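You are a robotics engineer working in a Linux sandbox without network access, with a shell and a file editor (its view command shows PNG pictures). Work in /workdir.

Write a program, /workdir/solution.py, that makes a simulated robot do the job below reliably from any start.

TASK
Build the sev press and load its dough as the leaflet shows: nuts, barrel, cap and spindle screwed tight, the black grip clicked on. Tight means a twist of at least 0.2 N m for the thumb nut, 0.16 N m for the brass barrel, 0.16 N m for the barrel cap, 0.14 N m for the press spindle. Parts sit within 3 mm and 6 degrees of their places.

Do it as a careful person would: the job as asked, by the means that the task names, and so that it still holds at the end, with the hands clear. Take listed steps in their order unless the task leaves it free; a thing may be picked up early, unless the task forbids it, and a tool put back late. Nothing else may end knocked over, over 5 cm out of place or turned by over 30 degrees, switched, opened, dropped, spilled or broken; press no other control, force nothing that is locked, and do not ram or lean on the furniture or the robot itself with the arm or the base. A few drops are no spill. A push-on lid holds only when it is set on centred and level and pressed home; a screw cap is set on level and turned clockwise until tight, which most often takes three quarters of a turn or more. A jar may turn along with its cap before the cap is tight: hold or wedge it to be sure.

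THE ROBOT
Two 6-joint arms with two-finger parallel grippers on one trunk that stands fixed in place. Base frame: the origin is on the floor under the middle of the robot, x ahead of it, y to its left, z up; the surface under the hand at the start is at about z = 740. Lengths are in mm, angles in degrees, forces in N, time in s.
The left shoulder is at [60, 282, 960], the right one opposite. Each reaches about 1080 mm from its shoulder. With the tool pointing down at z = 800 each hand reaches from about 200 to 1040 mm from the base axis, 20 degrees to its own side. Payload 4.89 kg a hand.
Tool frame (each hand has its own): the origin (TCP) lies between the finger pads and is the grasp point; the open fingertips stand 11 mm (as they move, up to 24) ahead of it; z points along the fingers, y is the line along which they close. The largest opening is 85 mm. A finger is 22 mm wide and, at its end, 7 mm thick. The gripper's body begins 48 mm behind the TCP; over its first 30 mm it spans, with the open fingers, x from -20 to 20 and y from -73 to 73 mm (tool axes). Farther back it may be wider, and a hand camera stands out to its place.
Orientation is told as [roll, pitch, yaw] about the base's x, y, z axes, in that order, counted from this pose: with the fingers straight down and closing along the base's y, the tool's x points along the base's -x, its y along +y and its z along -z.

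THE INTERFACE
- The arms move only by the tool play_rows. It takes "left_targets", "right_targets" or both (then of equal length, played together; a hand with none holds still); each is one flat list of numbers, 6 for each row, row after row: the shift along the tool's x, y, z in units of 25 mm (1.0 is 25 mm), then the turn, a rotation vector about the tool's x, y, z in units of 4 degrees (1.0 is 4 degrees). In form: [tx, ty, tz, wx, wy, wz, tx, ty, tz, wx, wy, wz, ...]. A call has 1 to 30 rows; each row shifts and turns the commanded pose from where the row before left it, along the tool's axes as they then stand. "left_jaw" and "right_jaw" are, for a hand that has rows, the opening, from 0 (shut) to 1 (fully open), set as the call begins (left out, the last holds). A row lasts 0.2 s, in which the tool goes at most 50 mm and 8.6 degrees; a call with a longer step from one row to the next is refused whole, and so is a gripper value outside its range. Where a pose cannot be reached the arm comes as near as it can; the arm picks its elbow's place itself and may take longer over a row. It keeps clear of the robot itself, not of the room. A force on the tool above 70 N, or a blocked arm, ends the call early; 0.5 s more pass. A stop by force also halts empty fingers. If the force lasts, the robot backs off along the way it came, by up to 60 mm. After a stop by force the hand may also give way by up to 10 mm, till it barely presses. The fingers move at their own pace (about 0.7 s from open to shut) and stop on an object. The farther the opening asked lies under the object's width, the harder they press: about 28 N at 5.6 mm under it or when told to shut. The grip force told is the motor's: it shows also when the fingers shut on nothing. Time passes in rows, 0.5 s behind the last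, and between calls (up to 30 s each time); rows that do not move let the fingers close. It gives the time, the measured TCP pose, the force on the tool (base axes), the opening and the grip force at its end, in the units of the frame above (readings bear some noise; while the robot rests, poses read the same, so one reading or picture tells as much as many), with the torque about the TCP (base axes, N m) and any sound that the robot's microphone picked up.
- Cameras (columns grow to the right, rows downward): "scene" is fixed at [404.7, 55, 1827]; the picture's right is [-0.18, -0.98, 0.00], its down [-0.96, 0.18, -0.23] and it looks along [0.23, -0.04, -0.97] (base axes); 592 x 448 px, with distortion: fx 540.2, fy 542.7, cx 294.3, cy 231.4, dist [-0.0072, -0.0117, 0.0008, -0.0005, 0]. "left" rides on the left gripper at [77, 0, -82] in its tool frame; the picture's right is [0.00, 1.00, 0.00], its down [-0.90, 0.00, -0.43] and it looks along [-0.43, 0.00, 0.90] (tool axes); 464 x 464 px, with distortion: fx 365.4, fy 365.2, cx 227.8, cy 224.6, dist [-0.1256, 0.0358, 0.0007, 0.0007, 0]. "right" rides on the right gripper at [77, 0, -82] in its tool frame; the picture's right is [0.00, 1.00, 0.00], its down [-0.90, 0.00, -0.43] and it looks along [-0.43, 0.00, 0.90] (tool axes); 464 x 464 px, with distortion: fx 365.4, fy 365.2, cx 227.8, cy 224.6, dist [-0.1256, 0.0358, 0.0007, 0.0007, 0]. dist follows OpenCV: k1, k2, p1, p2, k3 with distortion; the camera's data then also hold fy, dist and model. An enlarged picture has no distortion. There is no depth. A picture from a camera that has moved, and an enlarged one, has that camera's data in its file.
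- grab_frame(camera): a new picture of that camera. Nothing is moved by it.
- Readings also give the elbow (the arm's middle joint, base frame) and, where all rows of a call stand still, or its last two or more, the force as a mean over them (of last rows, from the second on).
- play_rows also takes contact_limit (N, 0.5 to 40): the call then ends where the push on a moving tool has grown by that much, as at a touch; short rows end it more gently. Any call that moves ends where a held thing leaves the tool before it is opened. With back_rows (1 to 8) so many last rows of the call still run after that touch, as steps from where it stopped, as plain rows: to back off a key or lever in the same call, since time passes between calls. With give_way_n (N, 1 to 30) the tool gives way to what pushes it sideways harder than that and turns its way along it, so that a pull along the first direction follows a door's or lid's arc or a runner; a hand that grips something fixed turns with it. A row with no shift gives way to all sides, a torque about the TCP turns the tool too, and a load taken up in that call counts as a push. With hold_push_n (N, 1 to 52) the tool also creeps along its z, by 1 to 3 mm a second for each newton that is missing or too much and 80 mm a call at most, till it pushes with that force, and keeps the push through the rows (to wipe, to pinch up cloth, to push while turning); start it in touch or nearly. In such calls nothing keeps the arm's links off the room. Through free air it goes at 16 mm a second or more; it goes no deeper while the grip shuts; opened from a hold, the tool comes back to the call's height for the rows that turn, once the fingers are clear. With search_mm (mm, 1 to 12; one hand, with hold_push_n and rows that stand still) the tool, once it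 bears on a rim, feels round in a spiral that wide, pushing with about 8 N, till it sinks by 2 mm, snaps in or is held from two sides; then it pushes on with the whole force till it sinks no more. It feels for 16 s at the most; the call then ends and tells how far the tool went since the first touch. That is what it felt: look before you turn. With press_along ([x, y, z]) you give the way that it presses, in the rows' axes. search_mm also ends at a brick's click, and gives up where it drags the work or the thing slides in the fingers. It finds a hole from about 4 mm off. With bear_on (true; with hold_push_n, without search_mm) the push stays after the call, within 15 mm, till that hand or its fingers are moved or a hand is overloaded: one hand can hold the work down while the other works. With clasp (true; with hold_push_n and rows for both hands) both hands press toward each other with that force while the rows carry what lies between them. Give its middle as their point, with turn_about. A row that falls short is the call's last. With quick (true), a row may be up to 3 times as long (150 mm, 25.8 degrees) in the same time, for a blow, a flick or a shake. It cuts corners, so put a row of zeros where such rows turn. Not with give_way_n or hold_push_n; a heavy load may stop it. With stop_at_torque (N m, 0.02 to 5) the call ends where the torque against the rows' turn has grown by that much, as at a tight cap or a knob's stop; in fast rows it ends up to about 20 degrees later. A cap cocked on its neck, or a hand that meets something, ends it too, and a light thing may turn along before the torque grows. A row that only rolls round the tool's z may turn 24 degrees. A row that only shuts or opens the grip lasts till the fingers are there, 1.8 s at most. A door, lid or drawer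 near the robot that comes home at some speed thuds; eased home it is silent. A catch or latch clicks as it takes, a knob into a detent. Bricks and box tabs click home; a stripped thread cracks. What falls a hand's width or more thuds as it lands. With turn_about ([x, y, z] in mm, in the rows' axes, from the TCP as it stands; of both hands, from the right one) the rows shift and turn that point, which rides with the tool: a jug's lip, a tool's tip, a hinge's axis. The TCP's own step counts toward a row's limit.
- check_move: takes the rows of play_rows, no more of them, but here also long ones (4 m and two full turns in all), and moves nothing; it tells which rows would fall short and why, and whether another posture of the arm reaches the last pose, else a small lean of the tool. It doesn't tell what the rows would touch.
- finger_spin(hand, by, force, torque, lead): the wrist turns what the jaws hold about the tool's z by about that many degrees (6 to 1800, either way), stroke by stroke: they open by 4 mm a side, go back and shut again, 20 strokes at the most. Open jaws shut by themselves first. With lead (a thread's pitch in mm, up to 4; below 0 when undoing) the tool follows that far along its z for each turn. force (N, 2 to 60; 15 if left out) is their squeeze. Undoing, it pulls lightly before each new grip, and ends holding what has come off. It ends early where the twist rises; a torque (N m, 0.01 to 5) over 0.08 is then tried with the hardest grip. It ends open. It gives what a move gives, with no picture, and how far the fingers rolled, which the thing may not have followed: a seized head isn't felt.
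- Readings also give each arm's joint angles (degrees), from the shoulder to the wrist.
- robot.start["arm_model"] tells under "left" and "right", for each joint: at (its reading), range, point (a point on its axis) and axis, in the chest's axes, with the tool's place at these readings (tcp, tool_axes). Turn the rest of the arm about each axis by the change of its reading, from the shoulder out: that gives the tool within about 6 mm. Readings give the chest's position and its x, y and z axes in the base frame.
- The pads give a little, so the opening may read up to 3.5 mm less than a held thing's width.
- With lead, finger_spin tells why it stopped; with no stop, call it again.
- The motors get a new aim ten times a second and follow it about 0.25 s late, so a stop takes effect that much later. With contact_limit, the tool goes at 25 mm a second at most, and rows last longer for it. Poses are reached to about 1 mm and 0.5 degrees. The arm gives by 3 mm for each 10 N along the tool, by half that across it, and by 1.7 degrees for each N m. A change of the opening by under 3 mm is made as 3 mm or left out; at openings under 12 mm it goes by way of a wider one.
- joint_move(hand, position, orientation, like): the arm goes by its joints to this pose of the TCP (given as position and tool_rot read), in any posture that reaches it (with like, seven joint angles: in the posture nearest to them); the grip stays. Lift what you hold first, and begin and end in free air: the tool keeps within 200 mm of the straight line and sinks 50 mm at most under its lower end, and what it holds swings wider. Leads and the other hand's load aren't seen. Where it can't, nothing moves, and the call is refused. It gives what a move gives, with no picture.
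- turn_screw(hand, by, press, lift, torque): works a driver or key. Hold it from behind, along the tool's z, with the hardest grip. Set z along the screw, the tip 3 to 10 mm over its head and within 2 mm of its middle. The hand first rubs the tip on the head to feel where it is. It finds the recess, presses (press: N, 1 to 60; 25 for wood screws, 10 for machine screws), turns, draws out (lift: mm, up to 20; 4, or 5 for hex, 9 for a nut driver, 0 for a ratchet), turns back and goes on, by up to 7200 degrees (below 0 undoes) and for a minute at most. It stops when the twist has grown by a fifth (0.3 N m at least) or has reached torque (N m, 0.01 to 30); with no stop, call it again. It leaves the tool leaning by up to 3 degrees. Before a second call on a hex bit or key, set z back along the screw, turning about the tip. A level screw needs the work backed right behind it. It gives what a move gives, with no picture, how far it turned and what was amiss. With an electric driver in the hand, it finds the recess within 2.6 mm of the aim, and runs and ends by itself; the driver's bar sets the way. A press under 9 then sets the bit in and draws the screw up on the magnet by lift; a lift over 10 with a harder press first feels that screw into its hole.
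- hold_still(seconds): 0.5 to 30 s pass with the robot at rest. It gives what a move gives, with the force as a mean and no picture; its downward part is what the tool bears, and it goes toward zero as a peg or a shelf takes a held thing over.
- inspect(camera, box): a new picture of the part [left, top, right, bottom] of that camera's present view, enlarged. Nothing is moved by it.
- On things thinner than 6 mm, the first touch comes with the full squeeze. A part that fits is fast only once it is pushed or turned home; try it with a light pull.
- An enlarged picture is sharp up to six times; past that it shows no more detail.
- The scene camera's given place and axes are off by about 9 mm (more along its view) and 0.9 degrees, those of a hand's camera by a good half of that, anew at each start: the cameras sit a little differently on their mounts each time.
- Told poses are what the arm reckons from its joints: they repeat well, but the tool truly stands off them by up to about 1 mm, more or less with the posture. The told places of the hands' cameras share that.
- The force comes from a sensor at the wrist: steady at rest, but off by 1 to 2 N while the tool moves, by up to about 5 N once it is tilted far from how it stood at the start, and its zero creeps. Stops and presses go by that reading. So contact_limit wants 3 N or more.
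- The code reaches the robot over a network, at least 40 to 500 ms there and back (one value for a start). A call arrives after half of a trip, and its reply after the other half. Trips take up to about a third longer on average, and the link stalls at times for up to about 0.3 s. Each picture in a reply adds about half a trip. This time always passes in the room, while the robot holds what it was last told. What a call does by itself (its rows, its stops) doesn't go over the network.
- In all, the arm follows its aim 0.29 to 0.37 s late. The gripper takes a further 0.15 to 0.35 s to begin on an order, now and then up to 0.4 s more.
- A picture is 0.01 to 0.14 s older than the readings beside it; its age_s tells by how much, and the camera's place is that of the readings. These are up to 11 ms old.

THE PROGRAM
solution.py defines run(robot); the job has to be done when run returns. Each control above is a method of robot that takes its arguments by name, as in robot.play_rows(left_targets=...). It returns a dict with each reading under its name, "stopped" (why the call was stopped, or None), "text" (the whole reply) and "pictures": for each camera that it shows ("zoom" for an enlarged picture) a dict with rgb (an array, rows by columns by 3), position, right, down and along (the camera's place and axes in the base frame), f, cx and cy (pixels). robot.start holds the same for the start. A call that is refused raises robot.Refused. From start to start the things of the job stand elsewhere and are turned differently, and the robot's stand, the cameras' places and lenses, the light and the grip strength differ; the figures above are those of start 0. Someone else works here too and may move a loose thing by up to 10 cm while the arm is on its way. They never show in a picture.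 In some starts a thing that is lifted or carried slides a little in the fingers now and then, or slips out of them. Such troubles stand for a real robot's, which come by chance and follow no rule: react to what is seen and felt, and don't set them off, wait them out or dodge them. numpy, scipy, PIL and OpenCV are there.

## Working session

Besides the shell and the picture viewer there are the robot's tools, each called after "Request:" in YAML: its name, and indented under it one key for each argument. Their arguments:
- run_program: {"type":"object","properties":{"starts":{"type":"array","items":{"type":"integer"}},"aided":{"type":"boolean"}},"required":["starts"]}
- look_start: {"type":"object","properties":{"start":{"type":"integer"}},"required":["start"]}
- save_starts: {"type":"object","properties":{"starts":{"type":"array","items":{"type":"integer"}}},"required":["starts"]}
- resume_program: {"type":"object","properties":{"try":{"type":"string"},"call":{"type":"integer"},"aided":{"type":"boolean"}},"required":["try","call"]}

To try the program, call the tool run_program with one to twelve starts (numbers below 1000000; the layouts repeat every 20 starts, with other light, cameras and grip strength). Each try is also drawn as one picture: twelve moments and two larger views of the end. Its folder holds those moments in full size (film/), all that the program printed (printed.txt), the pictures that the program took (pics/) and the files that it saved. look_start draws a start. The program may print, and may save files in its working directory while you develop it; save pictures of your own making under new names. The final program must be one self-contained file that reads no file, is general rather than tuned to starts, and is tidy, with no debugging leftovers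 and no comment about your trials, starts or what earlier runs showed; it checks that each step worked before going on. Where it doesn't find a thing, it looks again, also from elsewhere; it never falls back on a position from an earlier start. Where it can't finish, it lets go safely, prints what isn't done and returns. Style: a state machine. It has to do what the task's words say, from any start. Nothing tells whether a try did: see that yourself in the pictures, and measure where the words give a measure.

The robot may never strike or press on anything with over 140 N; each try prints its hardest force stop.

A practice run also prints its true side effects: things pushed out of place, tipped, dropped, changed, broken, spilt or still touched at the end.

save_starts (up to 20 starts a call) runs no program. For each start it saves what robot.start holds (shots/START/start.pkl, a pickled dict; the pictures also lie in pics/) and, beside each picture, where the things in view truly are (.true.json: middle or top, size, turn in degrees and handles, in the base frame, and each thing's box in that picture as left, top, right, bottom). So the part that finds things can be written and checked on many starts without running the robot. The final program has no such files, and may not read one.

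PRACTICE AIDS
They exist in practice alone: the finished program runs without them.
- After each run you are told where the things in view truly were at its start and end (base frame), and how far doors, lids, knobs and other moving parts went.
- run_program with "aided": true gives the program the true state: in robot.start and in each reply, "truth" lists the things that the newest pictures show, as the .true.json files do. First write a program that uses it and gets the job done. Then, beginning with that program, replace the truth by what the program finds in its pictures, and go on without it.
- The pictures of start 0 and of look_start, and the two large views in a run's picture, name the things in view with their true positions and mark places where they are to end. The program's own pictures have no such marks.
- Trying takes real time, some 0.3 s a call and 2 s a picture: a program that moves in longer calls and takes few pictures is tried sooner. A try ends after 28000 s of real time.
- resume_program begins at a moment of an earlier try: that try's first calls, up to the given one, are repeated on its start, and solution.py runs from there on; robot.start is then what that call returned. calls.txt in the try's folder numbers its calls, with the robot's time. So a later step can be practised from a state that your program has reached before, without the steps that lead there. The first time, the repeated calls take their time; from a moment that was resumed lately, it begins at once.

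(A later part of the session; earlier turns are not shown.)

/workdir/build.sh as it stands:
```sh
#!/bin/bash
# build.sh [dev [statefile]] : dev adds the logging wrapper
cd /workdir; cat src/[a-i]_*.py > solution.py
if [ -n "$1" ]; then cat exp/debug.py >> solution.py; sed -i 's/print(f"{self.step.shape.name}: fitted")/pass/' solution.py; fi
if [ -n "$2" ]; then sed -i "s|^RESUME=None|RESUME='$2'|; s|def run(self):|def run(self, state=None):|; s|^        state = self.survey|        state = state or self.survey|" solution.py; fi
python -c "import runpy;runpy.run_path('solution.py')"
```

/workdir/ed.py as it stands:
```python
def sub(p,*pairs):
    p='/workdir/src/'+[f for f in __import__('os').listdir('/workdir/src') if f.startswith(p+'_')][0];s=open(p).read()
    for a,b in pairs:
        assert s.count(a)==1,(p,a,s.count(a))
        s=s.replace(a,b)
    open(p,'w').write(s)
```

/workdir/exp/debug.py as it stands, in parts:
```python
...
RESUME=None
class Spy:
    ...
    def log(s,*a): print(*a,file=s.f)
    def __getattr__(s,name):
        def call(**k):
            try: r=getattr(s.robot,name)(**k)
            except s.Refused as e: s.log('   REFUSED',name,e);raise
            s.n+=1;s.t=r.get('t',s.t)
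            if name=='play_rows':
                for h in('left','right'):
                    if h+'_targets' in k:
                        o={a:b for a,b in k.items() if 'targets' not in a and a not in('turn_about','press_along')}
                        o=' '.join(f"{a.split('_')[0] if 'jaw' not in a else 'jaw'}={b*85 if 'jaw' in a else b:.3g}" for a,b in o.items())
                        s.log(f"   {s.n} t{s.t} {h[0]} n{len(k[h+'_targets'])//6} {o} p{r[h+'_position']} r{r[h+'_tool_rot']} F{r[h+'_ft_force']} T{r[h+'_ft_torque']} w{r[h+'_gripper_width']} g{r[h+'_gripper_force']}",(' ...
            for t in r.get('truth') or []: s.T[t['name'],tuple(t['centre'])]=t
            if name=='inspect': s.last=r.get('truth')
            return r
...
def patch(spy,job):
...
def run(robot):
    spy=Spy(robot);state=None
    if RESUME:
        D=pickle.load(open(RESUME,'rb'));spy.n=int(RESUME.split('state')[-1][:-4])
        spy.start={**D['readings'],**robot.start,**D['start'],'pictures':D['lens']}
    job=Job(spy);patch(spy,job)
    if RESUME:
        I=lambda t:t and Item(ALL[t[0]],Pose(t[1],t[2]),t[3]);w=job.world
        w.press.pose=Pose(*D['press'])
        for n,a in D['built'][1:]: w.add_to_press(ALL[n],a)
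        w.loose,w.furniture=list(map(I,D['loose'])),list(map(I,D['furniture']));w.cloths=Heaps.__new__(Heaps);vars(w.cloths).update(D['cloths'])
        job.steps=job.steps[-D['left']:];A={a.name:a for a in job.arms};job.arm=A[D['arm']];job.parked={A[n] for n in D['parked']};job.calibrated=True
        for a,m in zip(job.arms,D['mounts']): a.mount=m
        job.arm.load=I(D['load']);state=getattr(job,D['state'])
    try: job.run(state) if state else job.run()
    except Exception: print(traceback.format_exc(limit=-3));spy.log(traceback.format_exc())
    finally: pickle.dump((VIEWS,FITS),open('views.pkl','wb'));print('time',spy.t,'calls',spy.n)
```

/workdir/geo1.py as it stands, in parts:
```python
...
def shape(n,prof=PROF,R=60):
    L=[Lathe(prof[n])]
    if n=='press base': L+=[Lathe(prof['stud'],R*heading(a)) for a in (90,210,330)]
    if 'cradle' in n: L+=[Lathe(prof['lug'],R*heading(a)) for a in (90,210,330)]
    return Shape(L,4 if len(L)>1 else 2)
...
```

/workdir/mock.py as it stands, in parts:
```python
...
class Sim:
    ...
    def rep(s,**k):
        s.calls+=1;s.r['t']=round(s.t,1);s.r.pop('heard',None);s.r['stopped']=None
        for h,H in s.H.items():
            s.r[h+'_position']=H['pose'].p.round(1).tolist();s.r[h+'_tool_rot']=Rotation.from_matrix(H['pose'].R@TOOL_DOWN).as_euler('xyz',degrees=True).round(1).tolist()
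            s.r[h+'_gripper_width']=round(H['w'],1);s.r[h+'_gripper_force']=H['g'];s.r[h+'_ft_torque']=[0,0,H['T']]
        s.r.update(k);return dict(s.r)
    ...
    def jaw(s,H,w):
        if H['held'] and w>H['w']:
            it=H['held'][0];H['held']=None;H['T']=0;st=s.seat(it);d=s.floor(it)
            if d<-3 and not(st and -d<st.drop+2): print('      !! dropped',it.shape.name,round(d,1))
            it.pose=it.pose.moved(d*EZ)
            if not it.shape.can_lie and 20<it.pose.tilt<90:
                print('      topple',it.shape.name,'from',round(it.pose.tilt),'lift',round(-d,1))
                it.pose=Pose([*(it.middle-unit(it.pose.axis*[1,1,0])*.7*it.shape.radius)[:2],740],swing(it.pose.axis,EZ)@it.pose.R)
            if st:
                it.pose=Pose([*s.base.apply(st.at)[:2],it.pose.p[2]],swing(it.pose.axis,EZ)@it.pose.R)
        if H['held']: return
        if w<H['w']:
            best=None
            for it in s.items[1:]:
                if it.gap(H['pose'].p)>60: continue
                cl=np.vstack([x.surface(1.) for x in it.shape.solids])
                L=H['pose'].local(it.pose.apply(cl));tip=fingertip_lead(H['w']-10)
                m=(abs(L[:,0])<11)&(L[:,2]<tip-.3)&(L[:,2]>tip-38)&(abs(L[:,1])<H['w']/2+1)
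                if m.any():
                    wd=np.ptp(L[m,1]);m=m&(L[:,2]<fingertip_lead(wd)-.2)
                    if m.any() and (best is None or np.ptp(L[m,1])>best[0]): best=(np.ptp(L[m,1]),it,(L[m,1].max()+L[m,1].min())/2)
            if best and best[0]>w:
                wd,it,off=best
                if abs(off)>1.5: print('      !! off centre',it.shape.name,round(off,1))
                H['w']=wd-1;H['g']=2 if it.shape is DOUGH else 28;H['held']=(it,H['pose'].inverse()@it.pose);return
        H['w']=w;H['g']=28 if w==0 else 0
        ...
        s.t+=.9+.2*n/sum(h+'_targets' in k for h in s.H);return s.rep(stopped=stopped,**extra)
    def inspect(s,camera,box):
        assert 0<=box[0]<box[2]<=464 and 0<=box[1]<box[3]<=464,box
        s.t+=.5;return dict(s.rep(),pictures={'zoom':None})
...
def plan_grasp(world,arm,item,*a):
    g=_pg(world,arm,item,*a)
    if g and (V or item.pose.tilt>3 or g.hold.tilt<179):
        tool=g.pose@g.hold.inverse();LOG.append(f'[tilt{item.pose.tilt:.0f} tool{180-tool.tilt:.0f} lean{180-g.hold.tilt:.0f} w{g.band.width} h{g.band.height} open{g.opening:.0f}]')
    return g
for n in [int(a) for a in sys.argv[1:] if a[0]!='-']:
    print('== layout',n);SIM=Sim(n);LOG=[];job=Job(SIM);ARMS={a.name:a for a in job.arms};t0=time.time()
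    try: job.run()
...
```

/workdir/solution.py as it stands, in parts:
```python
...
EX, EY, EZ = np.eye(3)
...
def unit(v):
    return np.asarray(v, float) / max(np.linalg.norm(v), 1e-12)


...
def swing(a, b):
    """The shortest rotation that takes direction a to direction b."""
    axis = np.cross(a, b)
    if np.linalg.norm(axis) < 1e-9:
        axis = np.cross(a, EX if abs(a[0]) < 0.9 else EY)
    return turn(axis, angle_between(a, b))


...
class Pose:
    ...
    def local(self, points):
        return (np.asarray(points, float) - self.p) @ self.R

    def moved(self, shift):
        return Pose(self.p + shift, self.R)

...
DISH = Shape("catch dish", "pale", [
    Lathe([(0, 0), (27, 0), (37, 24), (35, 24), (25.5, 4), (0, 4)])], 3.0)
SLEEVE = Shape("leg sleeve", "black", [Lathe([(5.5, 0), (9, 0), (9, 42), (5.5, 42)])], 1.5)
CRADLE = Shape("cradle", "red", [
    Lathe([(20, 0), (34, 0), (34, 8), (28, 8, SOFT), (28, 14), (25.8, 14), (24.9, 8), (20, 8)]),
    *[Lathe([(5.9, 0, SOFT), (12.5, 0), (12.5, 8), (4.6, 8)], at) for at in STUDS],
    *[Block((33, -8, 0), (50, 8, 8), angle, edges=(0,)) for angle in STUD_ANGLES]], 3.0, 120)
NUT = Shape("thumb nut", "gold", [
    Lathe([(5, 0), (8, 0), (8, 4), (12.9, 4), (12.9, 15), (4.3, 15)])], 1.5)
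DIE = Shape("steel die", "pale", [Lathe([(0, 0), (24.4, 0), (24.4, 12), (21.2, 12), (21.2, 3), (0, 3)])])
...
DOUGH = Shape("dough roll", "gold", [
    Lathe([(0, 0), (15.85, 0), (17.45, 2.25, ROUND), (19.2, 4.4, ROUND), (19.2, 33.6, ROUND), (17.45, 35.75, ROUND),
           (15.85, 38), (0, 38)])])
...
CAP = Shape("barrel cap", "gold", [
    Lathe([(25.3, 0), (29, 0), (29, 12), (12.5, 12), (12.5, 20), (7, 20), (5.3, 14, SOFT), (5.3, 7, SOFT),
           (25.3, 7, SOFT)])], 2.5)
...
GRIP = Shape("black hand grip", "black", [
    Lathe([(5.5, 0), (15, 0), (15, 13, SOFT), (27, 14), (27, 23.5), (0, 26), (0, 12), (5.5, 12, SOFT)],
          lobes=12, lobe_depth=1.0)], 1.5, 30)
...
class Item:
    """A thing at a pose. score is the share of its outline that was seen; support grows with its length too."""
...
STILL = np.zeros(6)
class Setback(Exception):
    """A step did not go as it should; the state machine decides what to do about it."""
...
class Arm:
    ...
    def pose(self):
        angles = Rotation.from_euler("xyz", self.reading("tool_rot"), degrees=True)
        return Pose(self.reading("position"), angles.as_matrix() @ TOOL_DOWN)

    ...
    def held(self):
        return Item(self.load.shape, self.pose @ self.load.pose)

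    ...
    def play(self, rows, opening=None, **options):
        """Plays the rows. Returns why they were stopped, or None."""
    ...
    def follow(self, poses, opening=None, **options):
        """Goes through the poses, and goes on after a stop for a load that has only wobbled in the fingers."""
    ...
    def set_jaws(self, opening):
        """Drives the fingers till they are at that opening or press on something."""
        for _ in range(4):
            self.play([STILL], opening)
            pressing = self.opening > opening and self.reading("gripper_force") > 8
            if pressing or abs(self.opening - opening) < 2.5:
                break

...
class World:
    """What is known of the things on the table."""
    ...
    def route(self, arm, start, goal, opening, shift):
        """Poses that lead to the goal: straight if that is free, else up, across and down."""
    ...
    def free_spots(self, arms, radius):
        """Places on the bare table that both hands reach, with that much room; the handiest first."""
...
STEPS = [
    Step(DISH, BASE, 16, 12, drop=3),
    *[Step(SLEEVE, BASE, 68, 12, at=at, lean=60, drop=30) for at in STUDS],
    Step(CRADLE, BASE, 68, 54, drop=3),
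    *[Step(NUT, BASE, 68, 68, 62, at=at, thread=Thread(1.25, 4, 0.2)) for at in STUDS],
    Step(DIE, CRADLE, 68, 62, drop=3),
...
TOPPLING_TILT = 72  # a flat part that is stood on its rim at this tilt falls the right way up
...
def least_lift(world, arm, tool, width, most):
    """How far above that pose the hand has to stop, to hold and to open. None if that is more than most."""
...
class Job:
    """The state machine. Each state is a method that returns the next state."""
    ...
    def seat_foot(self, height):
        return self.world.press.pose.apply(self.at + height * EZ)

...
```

```bash
cd /workdir && cat > e2.py <<'EOF'
from ed import sub
sub('h',('''def plan_setting_down(world, arm, spots, load, width, tilt):
    """The tool's pose that sets the held part on a free spot at that tilt, or None."""''',
'''def plan_setting_down(world, arm, spots, load, width, tilt, short):
    """The tool's pose that sets the held part on a free spot at that tilt, or None. The hand may have to
    stop that much short of the pose."""'''),
('12 if tilt == TOPPLING_TILT else 2.5)','short + 8 * (tilt == TOPPLING_TILT))'))
sub('i',('MOST_VISITS = 8 ','MOST_VISITS = 12 '),
('spots, load, band.width, tilt))','spots, load, band.width, tilt, 2.5))'),
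('arm.load, arm.opening, tilt)\n','arm.load, arm.opening, tilt, 5)\n'),
('least_lift(world, arm, tool, arm.opening, 12) or 0','least_lift(world, arm, tool, arm.opening, 16) or 0'),
('''        world.loose.remove(part)
''','''        world.loose.remove(part)
        self.unscrew()
'''),
('''    def set_down(self):''','''    def unscrew(self):
        """Takes the held part off its thread, if it has gone on badly."""
        arm, step = self.arm, self.step
        offset = self.world.press.pose.local(arm.held.pose.p) - step.at
        if step.thread and np.linalg.norm(offset[:2]) < 5 and step.home - 5 < offset[2] < step.entry + 2:
            arm.call("finger_spin", hand=arm.name, by=-360 * (step.thread.turns + 1), force=40,
                     lead=-step.thread.pitch)

    def set_down(self):'''))
EOF
python e2.py && cat > exp/fault.py <<'EOF'


# ---- development only: faults
import random
def faults(spy,job):
    G=globals();rng=random.Random(str(spy.start['left_position'])+str(spy.start['pictures']['left']['f'])+SALT)
    todo={}
    for k,st in enumerate(STEPS):
        f=[]
        if st.shape in(DISH,CRADLE,DIE,CAP,GRIP) and rng.random()<P_FLIP*(.5 if st.shape is DISH else 1): f.append('flip')
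        if rng.random()<P_DROP*(.5 if st.shape in(SLEEVE,NUT,DOUGH) else 1): f.append('drop')
        if st.thread and rng.random()<P_UNDO: f.append('undo')
        todo[st]=f
    print('faults',[(s.shape.name.split()[-1],f) for s,f in todo.items() if f])
    cg=Job.choose_grasp;rt=G['resting_tilts']
    def choose_grasp(self):
        if 'flip' in todo[self.step] and self.part.pose.tilt<20:
            todo[self.step].remove('flip');G['TOPPLING_TILT']=108
            w,arm=self.world,self.arm;spots=w.free_spots(self.arms,self.part.shape.reach)
            g=plan_grasp(w,arm,self.part,108,70,lambda load,band:plan_setting_down(w,arm,spots,load,band.width,108,2.5))
            if g:
                spy.log('  FAULT flip');G['resting_tilts']=lambda s:[108];return g,self.set_down
            G['TOPPLING_TILT']=72
        return cg(self)
    Job.choose_grasp=choose_grasp
    sv=Job.survey
    def survey(self):
        G['TOPPLING_TILT']=72;G['resting_tilts']=rt;return sv(self)
    Job.survey=survey
    tv=World.travel
    def travel(self,arm,goal,opening=None):
        if arm.load and 'drop' in todo[job.step] and G['TOPPLING_TILT']==72:
            todo[job.step].remove('drop');poses=self.route(arm,arm.pose,goal,arm.opening,36)
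            k=rng.randint(max(1,len(poses)//4),len(poses));spy.log(f'  FAULT drop at {k}/{len(poses)}')
            arm.follow(poses[:k]);arm.play([STILL],arm.opening+9);arm.set_jaws(0)
            raise Setback('injected drop')
        return tv(self,arm,goal,opening)
    World.travel=travel
    ns=Job.next_step
    def next_step(self):
        if 'undo' in todo[self.step]:
            todo[self.step].remove('undo');spy.log('  FAULT undo')
            self.fast=False;self.part=Item(self.step.shape,Pose(self.seat_foot(self.step.home)));self.world.loose.append(self.part);self.at=None
            return self.locate
        return ns(self)
    Job.next_step=next_step
SALT='a';P_FLIP=.5;P_DROP=.3;P_UNDO=.06
EOF
python - <<'EOF'
s=open('/workdir/exp/debug.py').read()
s=s.replace("    job=Job(spy);patch(spy,job)\n","    job=Job(spy);patch(spy,job)\n    if 'faults' in globals() and not RESUME: faults(spy,job)\n")
s=s.replace("            for t in r.get('truth') or []","            if name=='finger_spin': s.log(f'   {s.n} t{s.t} spin',k,r['text'].replace('\\n',' ')[:900])\n            for t in r.get('truth') or []")
s=s.replace("job.calibrated=True\n","job.calibrated=True\n")
open('/workdir/exp/debug.py','w').write(s)
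s=open('/workdir/build.sh').read()
s=s.replace('if [ -n "$2" ]','if [ "$1" = fault ]; then cat exp/fault.py >> solution.py; fi\nif [ -n "$2" ]')
open('/workdir/build.sh','w').write(s)
s=open('/workdir/mock.py').read()
s=s.replace("    def inspect(s,","    def finger_spin(s,hand,by,force,lead):\n        H=s.H[hand];it,rel=H['held'];s.turned[it]=0;H['pose']=H['pose'].moved(8*EZ);it.pose=H['pose']@rel;print('      undo');return s.rep()\n    def inspect(s,")
s=s.replace("for n in [int(a)","if '-f' in sys.argv: exec(open('exp/fault.py').read());P_DROP=0;P_UNDO=.3\nfor n in [int(a)")
s=s.replace("ARMS={a.name:a for a in job.arms};","ARMS={a.name:a for a in job.arms};SIM.log=print;'-f' in sys.argv and faults(SIM,job);")
s=s.replace("            if st:\n                it.pose=Pose([*s.base","            if not it.shape.can_lie and 90<it.pose.tilt<160:\n                it.pose=Pose([*(it.middle+unit(it.pose.axis*[1,1,0])*.7*it.shape.radius)[:2],740+it.shape.height],swing(it.pose.axis,-EZ)@it.pose.R)\n            if st:\n                it.pose=Pose([*s.base")
open('/workdir/mock.py','w').write(s)
EOF
(python mock.py -f 0 > v/o1.txt 2>&1 & python mock.py -f 2 > v/o2.txt 2>&1; wait); cut -c1-300 v/o1.txt v/o2.txt
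```

```text
== layout 0
faults [('cradle', ['flip']), ('nut', ['undo']), ('nut', ['undo']), ('die', ['flip']), ('barrel', ['undo']), ('grip', ['flip'])]
   catch dish t80: survey locate pick/l fit_part check
  FAULT flip
      !! dropped cradle -5.0
      !! left hand in cradle -7 [493.  53. 789.] set_down
      !! dropped cradle -3.5
      topple cradle from 72 lift 3.5
      !! left hand in cradle -2 [485.  40. 789.] set_down
   cradle t301: locate [tilt10 tool41 lean50 w68 h5 open82] pick/l set_down survey locate [tilt180 tool50 lean130 w68 h5 open82] pick/l set_down survey locate pick/l fit_part check
  FAULT undo
      undo
   thumb nut t523: locate pick/l fit_part start_thread screw check locate pick/r set_down locate pick/l fit_part start_thread screw check
  FAULT undo
      undo
   thumb nut t860: locate [tilt90 tool40 lean50 w25.8 h9.5 open40] pick/l set_down locate pick/l fit_part start_thread screw check locate pick/r set_down locate pick/l fit_part start_thread screw check
  FAULT flip
      !! dropped steel die -5.5
      !! right hand in thumb nut -1 [587.  13. 786.] set_down
      !! dropped steel die -7.4
      topple steel die from 72 lift 7.4
   steel die t997: locate [tilt0 tool40 lean40 w48.8 h9.5 open63] pick/r set_down survey locate [tilt180 tool40 lean140 w48.8 h4 open63] pick/l set_down survey locate pick/l fit_part check
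  FAULT undo
      undo
   brass barrel t1129: locate pick/r fit_part start_thread screw check locate pick/r set_down locate pick/r fit_part start_thread screw check
   press spindle t1334: locate [tilt78 tool18 lean60 w25.4 h51.5 open39] pick/r fit_part start_thread check screw check
  FAULT flip
      !! dropped black hand grip -5.2
      topple black hand grip from 72 lift 5.2
   black hand grip t1482: locate [tilt0 tool50 lean50 w55 h19 open69] pick/r set_down survey locate [tilt180 tool40 lean140 w55 h19 open69] pick/l set_down survey locate pick/l fit_part click check
The press is built and loaded.
   finish | sim 1486s calls 920 real 34s
== layout 2
faults []
   catch dish t80: survey locate pick/l fit_part check
   cradle t195: locate [tilt9 tool9 lean0 w68 h5 open82] pick/l fit_part check
   steel die t506: locate [tilt19 tool19 lean0 w48.8 h9.5 open63] pick/r fit_part check
      !! press spindle in spindle holder [719. -45. 820.] pick
The press is built and loaded.
   finish | sim 797s calls 486 real 14s
```

```bash
cd /workdir && ./build.sh fault
```

```text
(no output)
```

Request:
run_program:
  starts: [31,37,39,45,42,46,48,50]
  aided: true

```text
start 31: the program ran to its end; ended at 1457 s after 669 calls; force stops 0; side effects: sev die is still touched; picture: runs/019_start31/film.png
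truly, at the start (base frame, mm): press base middle [707.0, 81.0, 774.0], turned 45.0 degrees; catch dish middle [815.0, 260.0, 761.0], turned -90.0 degrees; leg sleeve middle [628.0, 431.0, 770.0], turned -9.0 degrees; leg sleeve middle [769.0, 335.0, 770.0], turned 175.0 degrees; leg sleeve middle [681.0, 393.0, 770.0], turned 66.0 degrees; three-armed cradle middle [818.0, 449.0, 762.0], turned 62.0 degrees; steel die middle [618.0, -88.0, 755.0], turned -16.0 degrees; dough roll middle [711.0, -192.0, 768.0], turned 74.0 degrees; white piston middle [739.0, -98.0, 760.0], turned -72.0 degrees; thumb nut middle [625.0, 240.0, 756.0], turned -90.0 degrees; thumb nut middle [625.0, 300.0, 756.0], turned -90.0 degrees; thumb nut middle [729.0, 253.0, 756.0], turned -41.0 degrees; brass barrel middle [659.0, -282.0, 782.0], turned -138.0 degrees; barrel cap middle [640.0, -185.0, 759.0], turned -90.0 degrees; press spindle middle [849.0, -65.0, 760.0], turned -79.0 degrees; black hand grip middle [538.0, -250.0, 753.0], turned -34.0 degrees
truly, at the end (base frame, mm): press base middle [707.0, 81.0, 774.0], turned 44.0 degrees; catch dish middle [707.0, 81.0, 764.0], turned -78.0 degrees; leg sleeve middle [766.0, 96.0, 773.0], turned -41.0 degrees; leg sleeve middle [665.0, 124.0, 773.0], turned -122.0 degrees; leg sleeve middle [690.0, 24.0, 773.0], turned 30.0 degrees; three-armed cradle middle [696.0, 92.0, 801.0], turned 44.0 degrees; steel die middle [516.0, 81.0, 898.0], turned -122.0 degrees; dough roll middle [711.0, -192.0, 768.0], turned 74.0 degrees; white piston middle [739.0, -98.0, 760.0], turned -72.0 degrees; thumb nut middle [691.0, 24.0, 809.0], turned -136.0 degrees; thumb nut middle [665.0, 124.0, 809.0], turned -111.0 degrees; thumb nut middle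 [765.0, 96.0, 809.0], turned -74.0 degrees; brass barrel middle [659.0, -282.0, 782.0], turned -138.0 degrees; barrel cap middle [640.0, -185.0, 759.0], turned -90.0 degrees; press spindle middle [836.0, -69.0, 760.0], turned -153.0 degrees; black hand grip middle [538.0, -250.0, 753.0], turned -34.0 degrees
faults [('sleeve', ['drop']), ('nut', ['drop']), ('die', ['flip', 'drop']), ('barrel', ['drop']), ('cap', ['drop']), ('spindle', ['drop']), ('grip', ['flip'])]
leg sleeve: injected drop
thumb nut: injected drop
thumb nut: it did not come up with the hand
thumb nut: it did not come up with the hand
thumb nut: it did not come up with the hand
steel die: injected drop
steel die: something lies on the spot for it
steel die: something lies on the spot for it
steel die: something lies on the spot for it
steel die: something lies on the spot for it
steel die: something lies on the spot for it
steel die: something lies on the spot for it
steel die: something lies on the spot for it
steel die: something lies on the spot for it
steel die: something lies on the spot for it
steel die: something lies on the spot for it
steel die: something lies on the spot for it
Not done: steel die, brass barrel, dough roll, white piston, barrel cap, press spindle, black hand grip
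time 1457.0 calls 669

start 37: the program ran to its end; ended at 2218 s after 1188 calls; force stops 0; side effects: none; picture: runs/019_start37/film.png
truly, at the start (base frame, mm): press base middle [704.0, 32.0, 774.0], turned 165.0 degrees; catch dish middle [765.0, 210.0, 761.0], turned -90.0 degrees; leg sleeve middle [651.0, 428.0, 770.0], turned 115.0 degrees; leg sleeve middle [586.0, 376.0, 770.0], turned -165.0 degrees; leg sleeve middle [667.0, 244.0, 770.0], turned 125.0 degrees; three-armed cradle middle [788.0, 393.0, 760.0], turned -124.0 degrees; steel die middle [604.0, -150.0, 755.0], turned 153.0 degrees; dough roll middle [761.0, -355.0, 768.0], turned 86.0 degrees; white piston middle [675.0, -145.0, 760.0], turned -90.0 degrees; thumb nut middle [575.0, 190.0, 756.0], turned -90.0 degrees; thumb nut middle [575.0, 250.0, 756.0], turned -90.0 degrees; thumb nut middle [575.0, 310.0, 756.0], turned -90.0 degrees; brass barrel middle [615.0, -350.0, 782.0], turned 100.0 degrees; barrel cap middle [590.0, -235.0, 759.0], turned -90.0 degrees; press spindle middle [736.0, -134.0, 760.0], turned 33.0 degrees; black hand grip middle [441.0, -245.0, 753.0], turned -24.0 degrees
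truly, at the end (base frame, mm): press base middle [703.0, 32.0, 774.0], turned 165.0 degrees; catch dish middle [703.0, 31.0, 764.0], turned 147.0 degrees; leg sleeve middle [687.0, -27.0, 773.0], turned 83.0 degrees; leg sleeve middle [661.0, 74.0, 773.0], turned 164.0 degrees; leg sleeve middle [762.0, 46.0, 773.0], turned -142.0 degrees; three-armed cradle middle [699.0, 17.0, 801.0], turned 164.0 degrees; steel die middle [703.0, 31.0, 808.0], turned 102.0 degrees; white piston middle [702.0, 31.0, 854.0], turned -81.0 degrees; thumb nut middle [761.0, 47.0, 809.0], turned -147.0 degrees; thumb nut middle [687.0, -26.0, 809.0], turned -89.0 degrees; thumb nut middle [661.0, 74.0, 809.0], turned -135.0 degrees; brass barrel middle [703.0, 31.0, 836.0], turned 143.0 degrees; barrel cap middle [703.0, 31.0, 871.0], turned 66.0 degrees; press spindle middle [703.0, 31.0, 900.0], turned 179.0 degrees; black hand grip middle [703.0, 31.0, 937.0], turned 119.0 degrees; yellow t-shirt middle [633.0, -590.0, 772.0], its own corners (two of the hem, then the upper outer ends) [[554.0, -595.0, 741.0], [626.0, -587.0, 741.0], [682.0, -689.0, 741.0], [579.0, -513.0, 741.0]], the middle of its top edge [717.0, -613.0, 745.0], 21% lying open
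faults [('dish', ['flip']), ('nut', ['undo']), ('die', ['flip']), ('cap', ['flip', 'drop']), ('grip', ['flip', 'drop'])]
leg sleeve: a move was stopped (stopped in row 10 (left hand): the held thing left the tool; the commanded pose is now the measured one)
thumb nut: a move was stopped (stopped in row 5 (left hand): the held thing left the tool; the commanded pose is now the measured one)
thumb nut: it did not come up with the hand
thumb nut: it is not where it was seen
barrel cap: injected drop
black hand grip: row 1 steps farther than a row can; nothing moved
black hand grip: injected drop
The press is built and loaded.
time 2218.0 calls 1187

start 39: the program ran to its end; ended at 1145 s after 583 calls; force stops 0; side effects: none; picture: runs/019_start39/film.png
truly, at the start (base frame, mm): press base middle [738.0, -40.0, 774.0], turned -80.0 degrees; catch dish middle [815.0, 160.0, 761.0], turned -90.0 degrees; leg sleeve middle [723.0, 147.0, 770.0], turned -158.0 degrees; leg sleeve middle [748.0, 220.0, 770.0], turned 81.0 degrees; leg sleeve middle [647.0, 333.0, 770.0], turned -164.0 degrees; three-armed cradle middle [823.0, 351.0, 762.0], turned -173.0 degrees; steel die middle [658.0, -207.0, 755.0], turned 111.0 degrees; dough roll middle [807.0, -371.0, 768.0], turned 46.0 degrees; white piston middle [725.0, -195.0, 760.0], turned -90.0 degrees; thumb nut middle [621.0, 119.0, 756.0], turned 21.0 degrees; thumb nut middle [625.0, 200.0, 756.0], turned -90.0 degrees; thumb nut middle [625.0, 260.0, 756.0], turned -90.0 degrees; brass barrel middle [729.0, -322.0, 782.0], turned 102.0 degrees; barrel cap middle [640.0, -285.0, 759.0], turned -90.0 degrees; press spindle middle [796.0, -200.0, 759.0], turned 151.0 degrees; black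 hand grip middle [522.0, -388.0, 753.0], turned -19.0 degrees
truly, at the end (base frame, mm): press base middle [738.0, -40.0, 774.0], turned -80.0 degrees; catch dish middle [738.0, -39.0, 764.0], turned -158.0 degrees; leg sleeve middle [717.0, -96.0, 773.0], turned 166.0 degrees; leg sleeve middle [700.0, 7.0, 773.0], turned 62.0 degrees; leg sleeve middle [734.0, -41.0, 764.0], turned -116.0 degrees; three-armed cradle middle [827.0, 352.0, 762.0], turned -167.0 degrees; steel die middle [658.0, -207.0, 755.0], turned 111.0 degrees; dough roll middle [807.0, -371.0, 768.0], turned 46.0 degrees; white piston middle [725.0, -195.0, 760.0], turned -90.0 degrees; thumb nut middle [621.0, 119.0, 756.0], turned 21.0 degrees; thumb nut middle [625.0, 200.0, 756.0], turned -90.0 degrees; thumb nut middle [625.0, 260.0, 756.0], turned -90.0 degrees; brass barrel middle [729.0, -322.0, 782.0], turned 102.0 degrees; barrel cap middle [640.0, -285.0, 759.0], turned -90.0 degrees; press spindle middle [796.0, -200.0, 759.0], turned 153.0 degrees; black hand grip middle [522.0, -388.0, 753.0], turned -19.0 degrees
faults [('dish', ['drop']), ('sleeve', ['drop']), ('nut', ['undo']), ('die', ['flip', 'drop']), ('piston', ['drop']), ('cap', ['flip', 'undo']), ('spindle', ['drop']), ('grip', ['flip'])]
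catch dish: injected drop
leg sleeve: injected drop
leg sleeve: it is not where it was seen
leg sleeve: it is not where it was seen
leg sleeve: it is not where it was seen
leg sleeve: it is not in sight
leg sleeve: there is no way to take it
leg sleeve: the fingers did not close on it
leg sleeve: there is no way to take it
leg sleeve: the fingers did not close on it
leg sleeve: it is not where it was seen
leg sleeve: there is no way to take it
leg sleeve: there is no way to take it
leg sleeve: it is not where it was seen
Not done: leg sleeve, cradle, thumb nut, thumb nut, thumb nut, steel die, brass barrel, dough roll, white piston, barrel cap, press spindle, black hand grip
time 1144.6 calls 583

start 45: the program ran to its end; ended at 348 s after 233 calls; force stops 0; side effects: sev spider is still touched; picture: runs/019_start45/film.png
truly, at the start (base frame, mm): press base middle [706.0, 94.0, 774.0], turned -100.0 degrees; catch dish middle [765.0, 260.0, 761.0], turned -90.0 degrees; leg sleeve middle [635.0, 240.0, 770.0], turned -90.0 degrees; leg sleeve middle [589.0, 391.0, 770.0], turned -34.0 degrees; leg sleeve middle [700.0, 307.0, 770.0], turned -173.0 degrees; three-armed cradle middle [758.0, 433.0, 763.0], turned -139.0 degrees; steel die middle [585.0, -95.0, 755.0], turned -90.0 degrees; dough roll middle [782.0, -286.0, 768.0], turned 146.0 degrees; white piston middle [675.0, -95.0, 760.0], turned -90.0 degrees; thumb nut middle [575.0, 240.0, 756.0], turned -90.0 degrees; thumb nut middle [577.0, 313.0, 756.0], turned 77.0 degrees; thumb nut middle [552.0, 444.0, 756.0], turned -16.0 degrees; brass barrel middle [670.0, -279.0, 782.0], turned -111.0 degrees; barrel cap middle [554.0, -185.0, 759.0], turned 34.0 degrees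; press spindle middle [744.0, -96.0, 759.0], turned -129.0 degrees; black hand grip middle [407.0, -265.0, 753.0], turned 176.0 degrees
truly, at the end (base frame, mm): press base middle [706.0, 95.0, 774.0], turned -100.0 degrees; catch dish middle [706.0, 95.0, 764.0], turned -72.0 degrees; leg sleeve middle [668.0, 49.0, 773.0], turned -123.0 degrees; leg sleeve middle [765.0, 84.0, 773.0], turned -92.0 degrees; leg sleeve middle [685.0, 151.0, 773.0], turned -149.0 degrees; three-armed cradle middle [457.0, 93.0, 859.0], turned -118.0 degrees; steel die middle [585.0, -95.0, 755.0], turned -90.0 degrees; dough roll middle [782.0, -286.0, 768.0], turned 146.0 degrees; white piston middle [675.0, -95.0, 760.0], turned -90.0 degrees; thumb nut middle [575.0, 240.0, 756.0], turned -90.0 degrees; thumb nut middle [577.0, 313.0, 756.0], turned 77.0 degrees; thumb nut middle [552.0, 444.0, 756.0], turned -16.0 degrees; brass barrel middle [670.0, -279.0, 782.0], turned -111.0 degrees; barrel cap middle [554.0, -185.0, 759.0], turned 34.0 degrees; press spindle middle [744.0, -96.0, 759.0], turned -129.0 degrees; black hand grip middle [407.0, -265.0, 753.0], turned 176.0 degrees
faults [('cradle', ['flip']), ('die', ['flip']), ('piston', ['drop']), ('spindle', ['drop'])]
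catch dish: it is not where it was seen
cradle: something lies on the spot for it
cradle: something lies on the spot for it
cradle: something lies on the spot for it
cradle: something lies on the spot for it
cradle: something lies on the spot for it
cradle: something lies on the spot for it
cradle: something lies on the spot for it
cradle: something lies on the spot for it
cradle: something lies on the spot for it
cradle: something lies on the spot for it
cradle: something lies on the spot for it
cradle: something lies on the spot for it
Not done: cradle, thumb nut, thumb nut, thumb nut, steel die, brass barrel, dough roll, white piston, barrel cap, press spindle, black hand grip
time 348.1 calls 233

start 42: the program ran to its end; ended at 165 s after 105 calls; force stops 0; side effects: sev dish is still touched; picture: runs/019_start42/film.png
truly, at the start (base frame, mm): press base middle [638.0, 153.0, 774.0], turned -87.0 degrees; catch dish middle [692.0, 313.0, 761.0], turned 34.0 degrees; leg sleeve middle [587.0, 284.0, 770.0], turned -89.0 degrees; leg sleeve middle [558.0, 456.0, 770.0], turned 138.0 degrees; leg sleeve middle [614.0, 436.0, 770.0], turned 21.0 degrees; three-armed cradle middle [722.0, 470.0, 760.0], turned -114.0 degrees; steel die middle [490.0, -24.0, 753.0], turned -50.0 degrees; dough roll middle [609.0, -247.0, 768.0], turned 87.0 degrees; white piston middle [606.0, -44.0, 760.0], turned 139.0 degrees; thumb nut middle [527.0, 282.0, 756.0], turned -89.0 degrees; thumb nut middle [526.0, 342.0, 756.0], turned -89.0 degrees; thumb nut middle [514.0, 434.0, 756.0], turned -53.0 degrees; brass barrel middle [685.0, -227.0, 782.0], turned -153.0 degrees; barrel cap middle [540.0, -135.0, 759.0], turned -90.0 degrees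; press spindle middle [720.0, -45.0, 783.0], turned -90.0 degrees; black hand grip middle [380.0, -166.0, 753.0], turned 109.0 degrees
truly, at the end (base frame, mm): press base middle [638.0, 153.0, 774.0], turned -87.0 degrees; catch dish middle [440.0, 121.0, 807.0], turned 84.0 degrees; leg sleeve middle [587.0, 284.0, 770.0], turned -89.0 degrees; leg sleeve middle [558.0, 456.0, 770.0], turned 138.0 degrees; leg sleeve middle [614.0, 436.0, 770.0], turned 21.0 degrees; three-armed cradle middle [722.0, 470.0, 760.0], turned -114.0 degrees; steel die middle [490.0, -24.0, 753.0], turned -50.0 degrees; dough roll middle [609.0, -247.0, 768.0], turned 87.0 degrees; white piston middle [606.0, -44.0, 760.0], turned 139.0 degrees; thumb nut middle [527.0, 282.0, 756.0], turned -89.0 degrees; thumb nut middle [526.0, 342.0, 756.0], turned -89.0 degrees; thumb nut middle [514.0, 434.0, 756.0], turned -53.0 degrees; brass barrel middle [685.0, -227.0, 782.0], turned -153.0 degrees; barrel cap middle [540.0, -135.0, 759.0], turned -90.0 degrees; press spindle middle [720.0, -45.0, 783.0], turned -90.0 degrees; black hand grip middle [380.0, -166.0, 753.0], turned 109.0 degrees
faults [('dish', ['flip']), ('cradle', ['flip']), ('nut', ['drop']), ('die', ['flip']), ('roll', ['drop'])]
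catch dish: something lies on the spot for it
catch dish: something lies on the spot for it
catch dish: something lies on the spot for it
catch dish: something lies on the spot for it
catch dish: something lies on the spot for it
catch dish: something lies on the spot for it
catch dish: something lies on the spot for it
catch dish: something lies on the spot for it
catch dish: something lies on the spot for it
catch dish: something lies on the spot for it
catch dish: something lies on the spot for it
catch dish: something lies on the spot for it
Not done: catch dish, leg sleeve, leg sleeve, leg sleeve, cradle, thumb nut, thumb nut, thumb nut, steel die, brass barrel, dough roll, white piston, barrel cap, press spindle, black hand grip
time 165.3 calls 105

start 46: the program ran to its end; ended at 1609 s after 794 calls; force stops 0; side effects: none; picture: runs/019_start46/film.png
truly, at the start (base frame, mm): press base middle [739.0, 143.0, 774.0], turned -18.0 degrees; catch dish middle [815.0, 310.0, 761.0], turned -90.0 degrees; leg sleeve middle [748.0, 562.0, 748.0], turned 1.0 degrees; leg sleeve middle [711.0, 390.0, 770.0], turned -10.0 degrees; leg sleeve middle [702.0, 513.0, 770.0], turned -75.0 degrees; three-armed cradle middle [795.0, 445.0, 764.0], turned -90.0 degrees; steel die middle [635.0, -45.0, 755.0], turned -90.0 degrees; dough roll middle [775.0, -256.0, 768.0], turned 59.0 degrees; white piston middle [725.0, -45.0, 760.0], turned -90.0 degrees; thumb nut middle [625.0, 290.0, 756.0], turned -90.0 degrees; thumb nut middle [625.0, 350.0, 756.0], turned -90.0 degrees; thumb nut middle [627.0, 476.0, 756.0], turned 118.0 degrees; brass barrel middle [809.0, -137.0, 782.0], turned -84.0 degrees; barrel cap middle [640.0, -135.0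, 759.0], turned -90.0 degrees; press spindle middle [827.0, 60.0, 751.0], turned -61.0 degrees; black hand grip middle [547.0, -140.0, 753.0], turned -28.0 degrees
truly, at the end (base frame, mm): press base middle [740.0, 143.0, 774.0], turned -18.0 degrees; catch dish middle [741.0, 143.0, 764.0], turned -127.0 degrees; leg sleeve middle [759.0, 200.0, 773.0], turned 67.0 degrees; leg sleeve middle [780.0, 99.0, 773.0], turned 24.0 degrees; leg sleeve middle [682.0, 131.0, 773.0], turned -51.0 degrees; three-armed cradle middle [751.0, 132.0, 801.0], turned -138.0 degrees; steel die middle [705.0, 80.0, 758.0], turned -79.0 degrees; dough roll middle [775.0, -256.0, 768.0], turned 59.0 degrees; white piston middle [725.0, -45.0, 760.0], turned -90.0 degrees; thumb nut middle [758.0, 200.0, 809.0], turned -100.0 degrees; thumb nut middle [781.0, 99.0, 809.0], turned -122.0 degrees; thumb nut middle [682.0, 130.0, 809.0], turned 77.0 degrees; brass barrel middle [809.0, -137.0, 782.0], turned -84.0 degrees; barrel cap middle [640.0, -135.0, 759.0], turned -90.0 degrees; press spindle middle [827.0, 60.0, 751.0], turned -61.0 degrees; black hand grip middle [547.0, -140.0, 753.0], turned -28.0 degrees
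faults [('dish', ['drop']), ('sleeve', ['drop']), ('nut', ['drop']), ('die', ['drop']), ('cap', ['flip']), ('spindle', ['drop'])]
catch dish: injected drop
leg sleeve: injected drop
thumb nut: injected drop
steel die: injected drop
steel die: there is no way to take it
steel die: there is no way to take it
steel die: there is no way to take it
steel die: the fingers did not close on it
steel die: it is not where it was seen
steel die: there is no way to take it
steel die: there is no way to take it
steel die: there is no way to take it
steel die: there is no way to take it
steel die: there is no way to take it
Not done: steel die, brass barrel, dough roll, white piston, barrel cap, press spindle, black hand grip
time 1609.4 calls 794

start 48: the program ran to its end; ended at 1371 s after 818 calls; force stops 0; side effects: none; picture: runs/019_start48/film.png
truly, at the start (base frame, mm): press base middle [667.0, 21.0, 774.0], turned -102.0 degrees; catch dish middle [765.0, 224.0, 761.0], turned -86.0 degrees; leg sleeve middle [637.0, 195.0, 770.0], turned -86.0 degrees; leg sleeve middle [638.0, 374.0, 770.0], turned 0.0 degrees; leg sleeve middle [701.0, 268.0, 770.0], turned 93.0 degrees; three-armed cradle middle [759.0, 401.0, 762.0], turned -148.0 degrees; steel die middle [602.0, -138.0, 755.0], turned -100.0 degrees; dough roll middle [659.0, -222.0, 768.0], turned -157.0 degrees; white piston middle [675.0, -145.0, 760.0], turned -90.0 degrees; thumb nut middle [588.0, 170.0, 756.0], turned 78.0 degrees; thumb nut middle [573.0, 251.0, 756.0], turned -86.0 degrees; thumb nut middle [537.0, 351.0, 756.0], turned 84.0 degrees; brass barrel middle [807.0, -305.0, 782.0], turned 21.0 degrees; barrel cap middle [557.0, -225.0, 759.0], turned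 41.0 degrees; press spindle middle [770.0, -145.0, 783.0], turned -90.0 degrees; black hand grip middle [460.0, -347.0, 753.0], turned -29.0 degrees
truly, at the end (base frame, mm): press base middle [667.0, 21.0, 774.0], turned -101.0 degrees; catch dish middle [668.0, 22.0, 764.0], turned -112.0 degrees; leg sleeve middle [726.0, 9.0, 773.0], turned -63.0 degrees; leg sleeve middle [648.0, 78.0, 773.0], turned -22.0 degrees; leg sleeve middle [628.0, -24.0, 773.0], turned 57.0 degrees; three-armed cradle middle [658.0, 10.0, 801.0], turned 139.0 degrees; thumb nut middle [726.0, 9.0, 809.0], turned 79.0 degrees; thumb nut middle [628.0, -24.0, 809.0], turned -41.0 degrees; thumb nut middle [648.0, 78.0, 809.0], turned 52.0 degrees; brass barrel middle [668.0, 21.0, 836.0], turned 54.0 degrees; barrel cap middle [668.0, 21.0, 872.0], turned 65.0 degrees; black hand grip middle [668.0, 21.0, 937.0], turned -41.0 degrees; yellow t-shirt middle [633.0, -591.0, 772.0], its own corners (two of the hem, then the upper outer ends) [[554.0, -595.0, 741.0], [626.0, -587.0, 741.0], [682.0, -689.0, 741.0], [578.0, -514.0, 741.0]], the middle of its top edge [717.0, -614.0, 745.0], 21% lying open; blue napkin middle [642.0, 618.0, 765.0], its own corners [[600.0, 626.0, 741.0], [638.0, 728.0, 741.0], [592.0, 637.0, 789.0], [707.0, 494.0, 743.0]], 21% lying open; leg board middle [675.0, 303.0, 748.0], turned -86.0 degrees
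faults [('nut', ['drop']), ('piston', ['drop']), ('cap', ['drop']), ('spindle', ['drop']), ('grip', ['drop'])]
catch dish: a move was stopped (stopped in row 13 (left hand): the held thing left the tool; the commanded pose is now the measured one)
thumb nut: injected drop
white piston: injected drop
barrel cap: injected drop
press spindle: injected drop
black hand grip: injected drop
The press is built and loaded.
time 1371.1 calls 818

start 50: the program ran to its end; ended at 1577 s after 870 calls; force stops 0; side effects: sev die is still touched; picture: runs/019_start50/film.png
truly, at the start (base frame, mm): press base middle [750.0, 98.0, 774.0], turned -87.0 degrees; catch dish middle [815.0, 260.0, 761.0], turned -90.0 degrees; leg sleeve middle [676.0, 255.0, 770.0], turned 160.0 degrees; leg sleeve middle [750.0, 267.0, 770.0], turned 38.0 degrees; leg sleeve middle [678.0, 301.0, 770.0], turned 94.0 degrees; three-armed cradle middle [824.0, 412.0, 761.0], turned -128.0 degrees; steel die middle [604.0, -97.0, 755.0], turned -38.0 degrees; dough roll middle [909.0, -182.0, 759.0], turned -88.0 degrees; white piston middle [803.0, -37.0, 756.0], turned 17.0 degrees; thumb nut middle [625.0, 240.0, 756.0], turned -90.0 degrees; thumb nut middle [625.0, 300.0, 756.0], turned -90.0 degrees; thumb nut middle [625.0, 342.0, 756.0], turned -21.0 degrees; brass barrel middle [676.0, -263.0, 782.0], turned 87.0 degrees; barrel cap middle [640.0, -185.0, 759.0], turned -90.0 degrees; press spindle middle [767.0, -96.0, 760.0], turned 36.0 degrees; black hand grip middle [561.0, -223.0, 753.0], turned 88.0 degrees
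truly, at the end (base frame, mm): press base middle [750.0, 98.0, 774.0], turned -86.0 degrees; catch dish middle [750.0, 97.0, 764.0], turned -91.0 degrees; leg sleeve middle [723.0, 44.0, 773.0], turned 130.0 degrees; leg sleeve middle [810.0, 102.0, 773.0], turned -79.0 degrees; leg sleeve middle [717.0, 147.0, 773.0], turned 129.0 degrees; three-armed cradle middle [744.0, 85.0, 801.0], turned 154.0 degrees; steel die middle [562.0, 114.0, 896.0], turned -141.0 degrees; dough roll middle [909.0, -182.0, 759.0], turned -88.0 degrees; white piston middle [803.0, -37.0, 756.0], turned 17.0 degrees; thumb nut middle [717.0, 148.0, 809.0], turned -108.0 degrees; thumb nut middle [724.0, 44.0, 809.0], turned 47.0 degrees; thumb nut middle [810.0, 102.0, 809.0], turned 149.0 degrees; brass barrel middle [676.0, -263.0, 782.0], turned 87.0 degrees; barrel cap middle [640.0, -185.0, 759.0], turned -90.0 degrees; press spindle middle [777.0, -106.0, 760.0], turned -38.0 degrees; leg board middle [730.0, 345.0, 748.0], turned -90.0 degrees
faults [('sleeve', ['drop']), ('cradle', ['flip']), ('nut', ['drop']), ('nut', ['undo']), ('die', ['drop']), ('roll', ['drop']), ('cap', ['flip', 'drop']), ('spindle', ['drop']), ('grip', ['flip'])]
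leg sleeve: injected drop
thumb nut: injected drop
thumb nut: it did not come up with the hand
thumb nut: it did not come up with the hand
thumb nut: a move was stopped (stopped in row 11 (right hand): the held thing left the tool; the commanded pose is now the measured one)
steel die: injected drop
steel die: row 1 steps farther than a row can; nothing moved
steel die: row 1 steps farther than a row can; nothing moved
steel die: row 1 steps farther than a row can; nothing moved
steel die: row 1 steps farther than a row can; nothing moved
steel die: row 1 steps farther than a row can; nothing moved
steel die: row 1 steps farther than a row can; nothing moved
steel die: something lies on the spot for it
steel die: something lies on the spot for it
steel die: something lies on the spot for it
steel die: something lies on the spot for it
steel die: something lies on the spot for it
steel die: something lies on the spot for it
Not done: steel die, brass barrel, dough roll, white piston, barrel cap, press spindle, black hand grip
time 1577.4 calls 864
```

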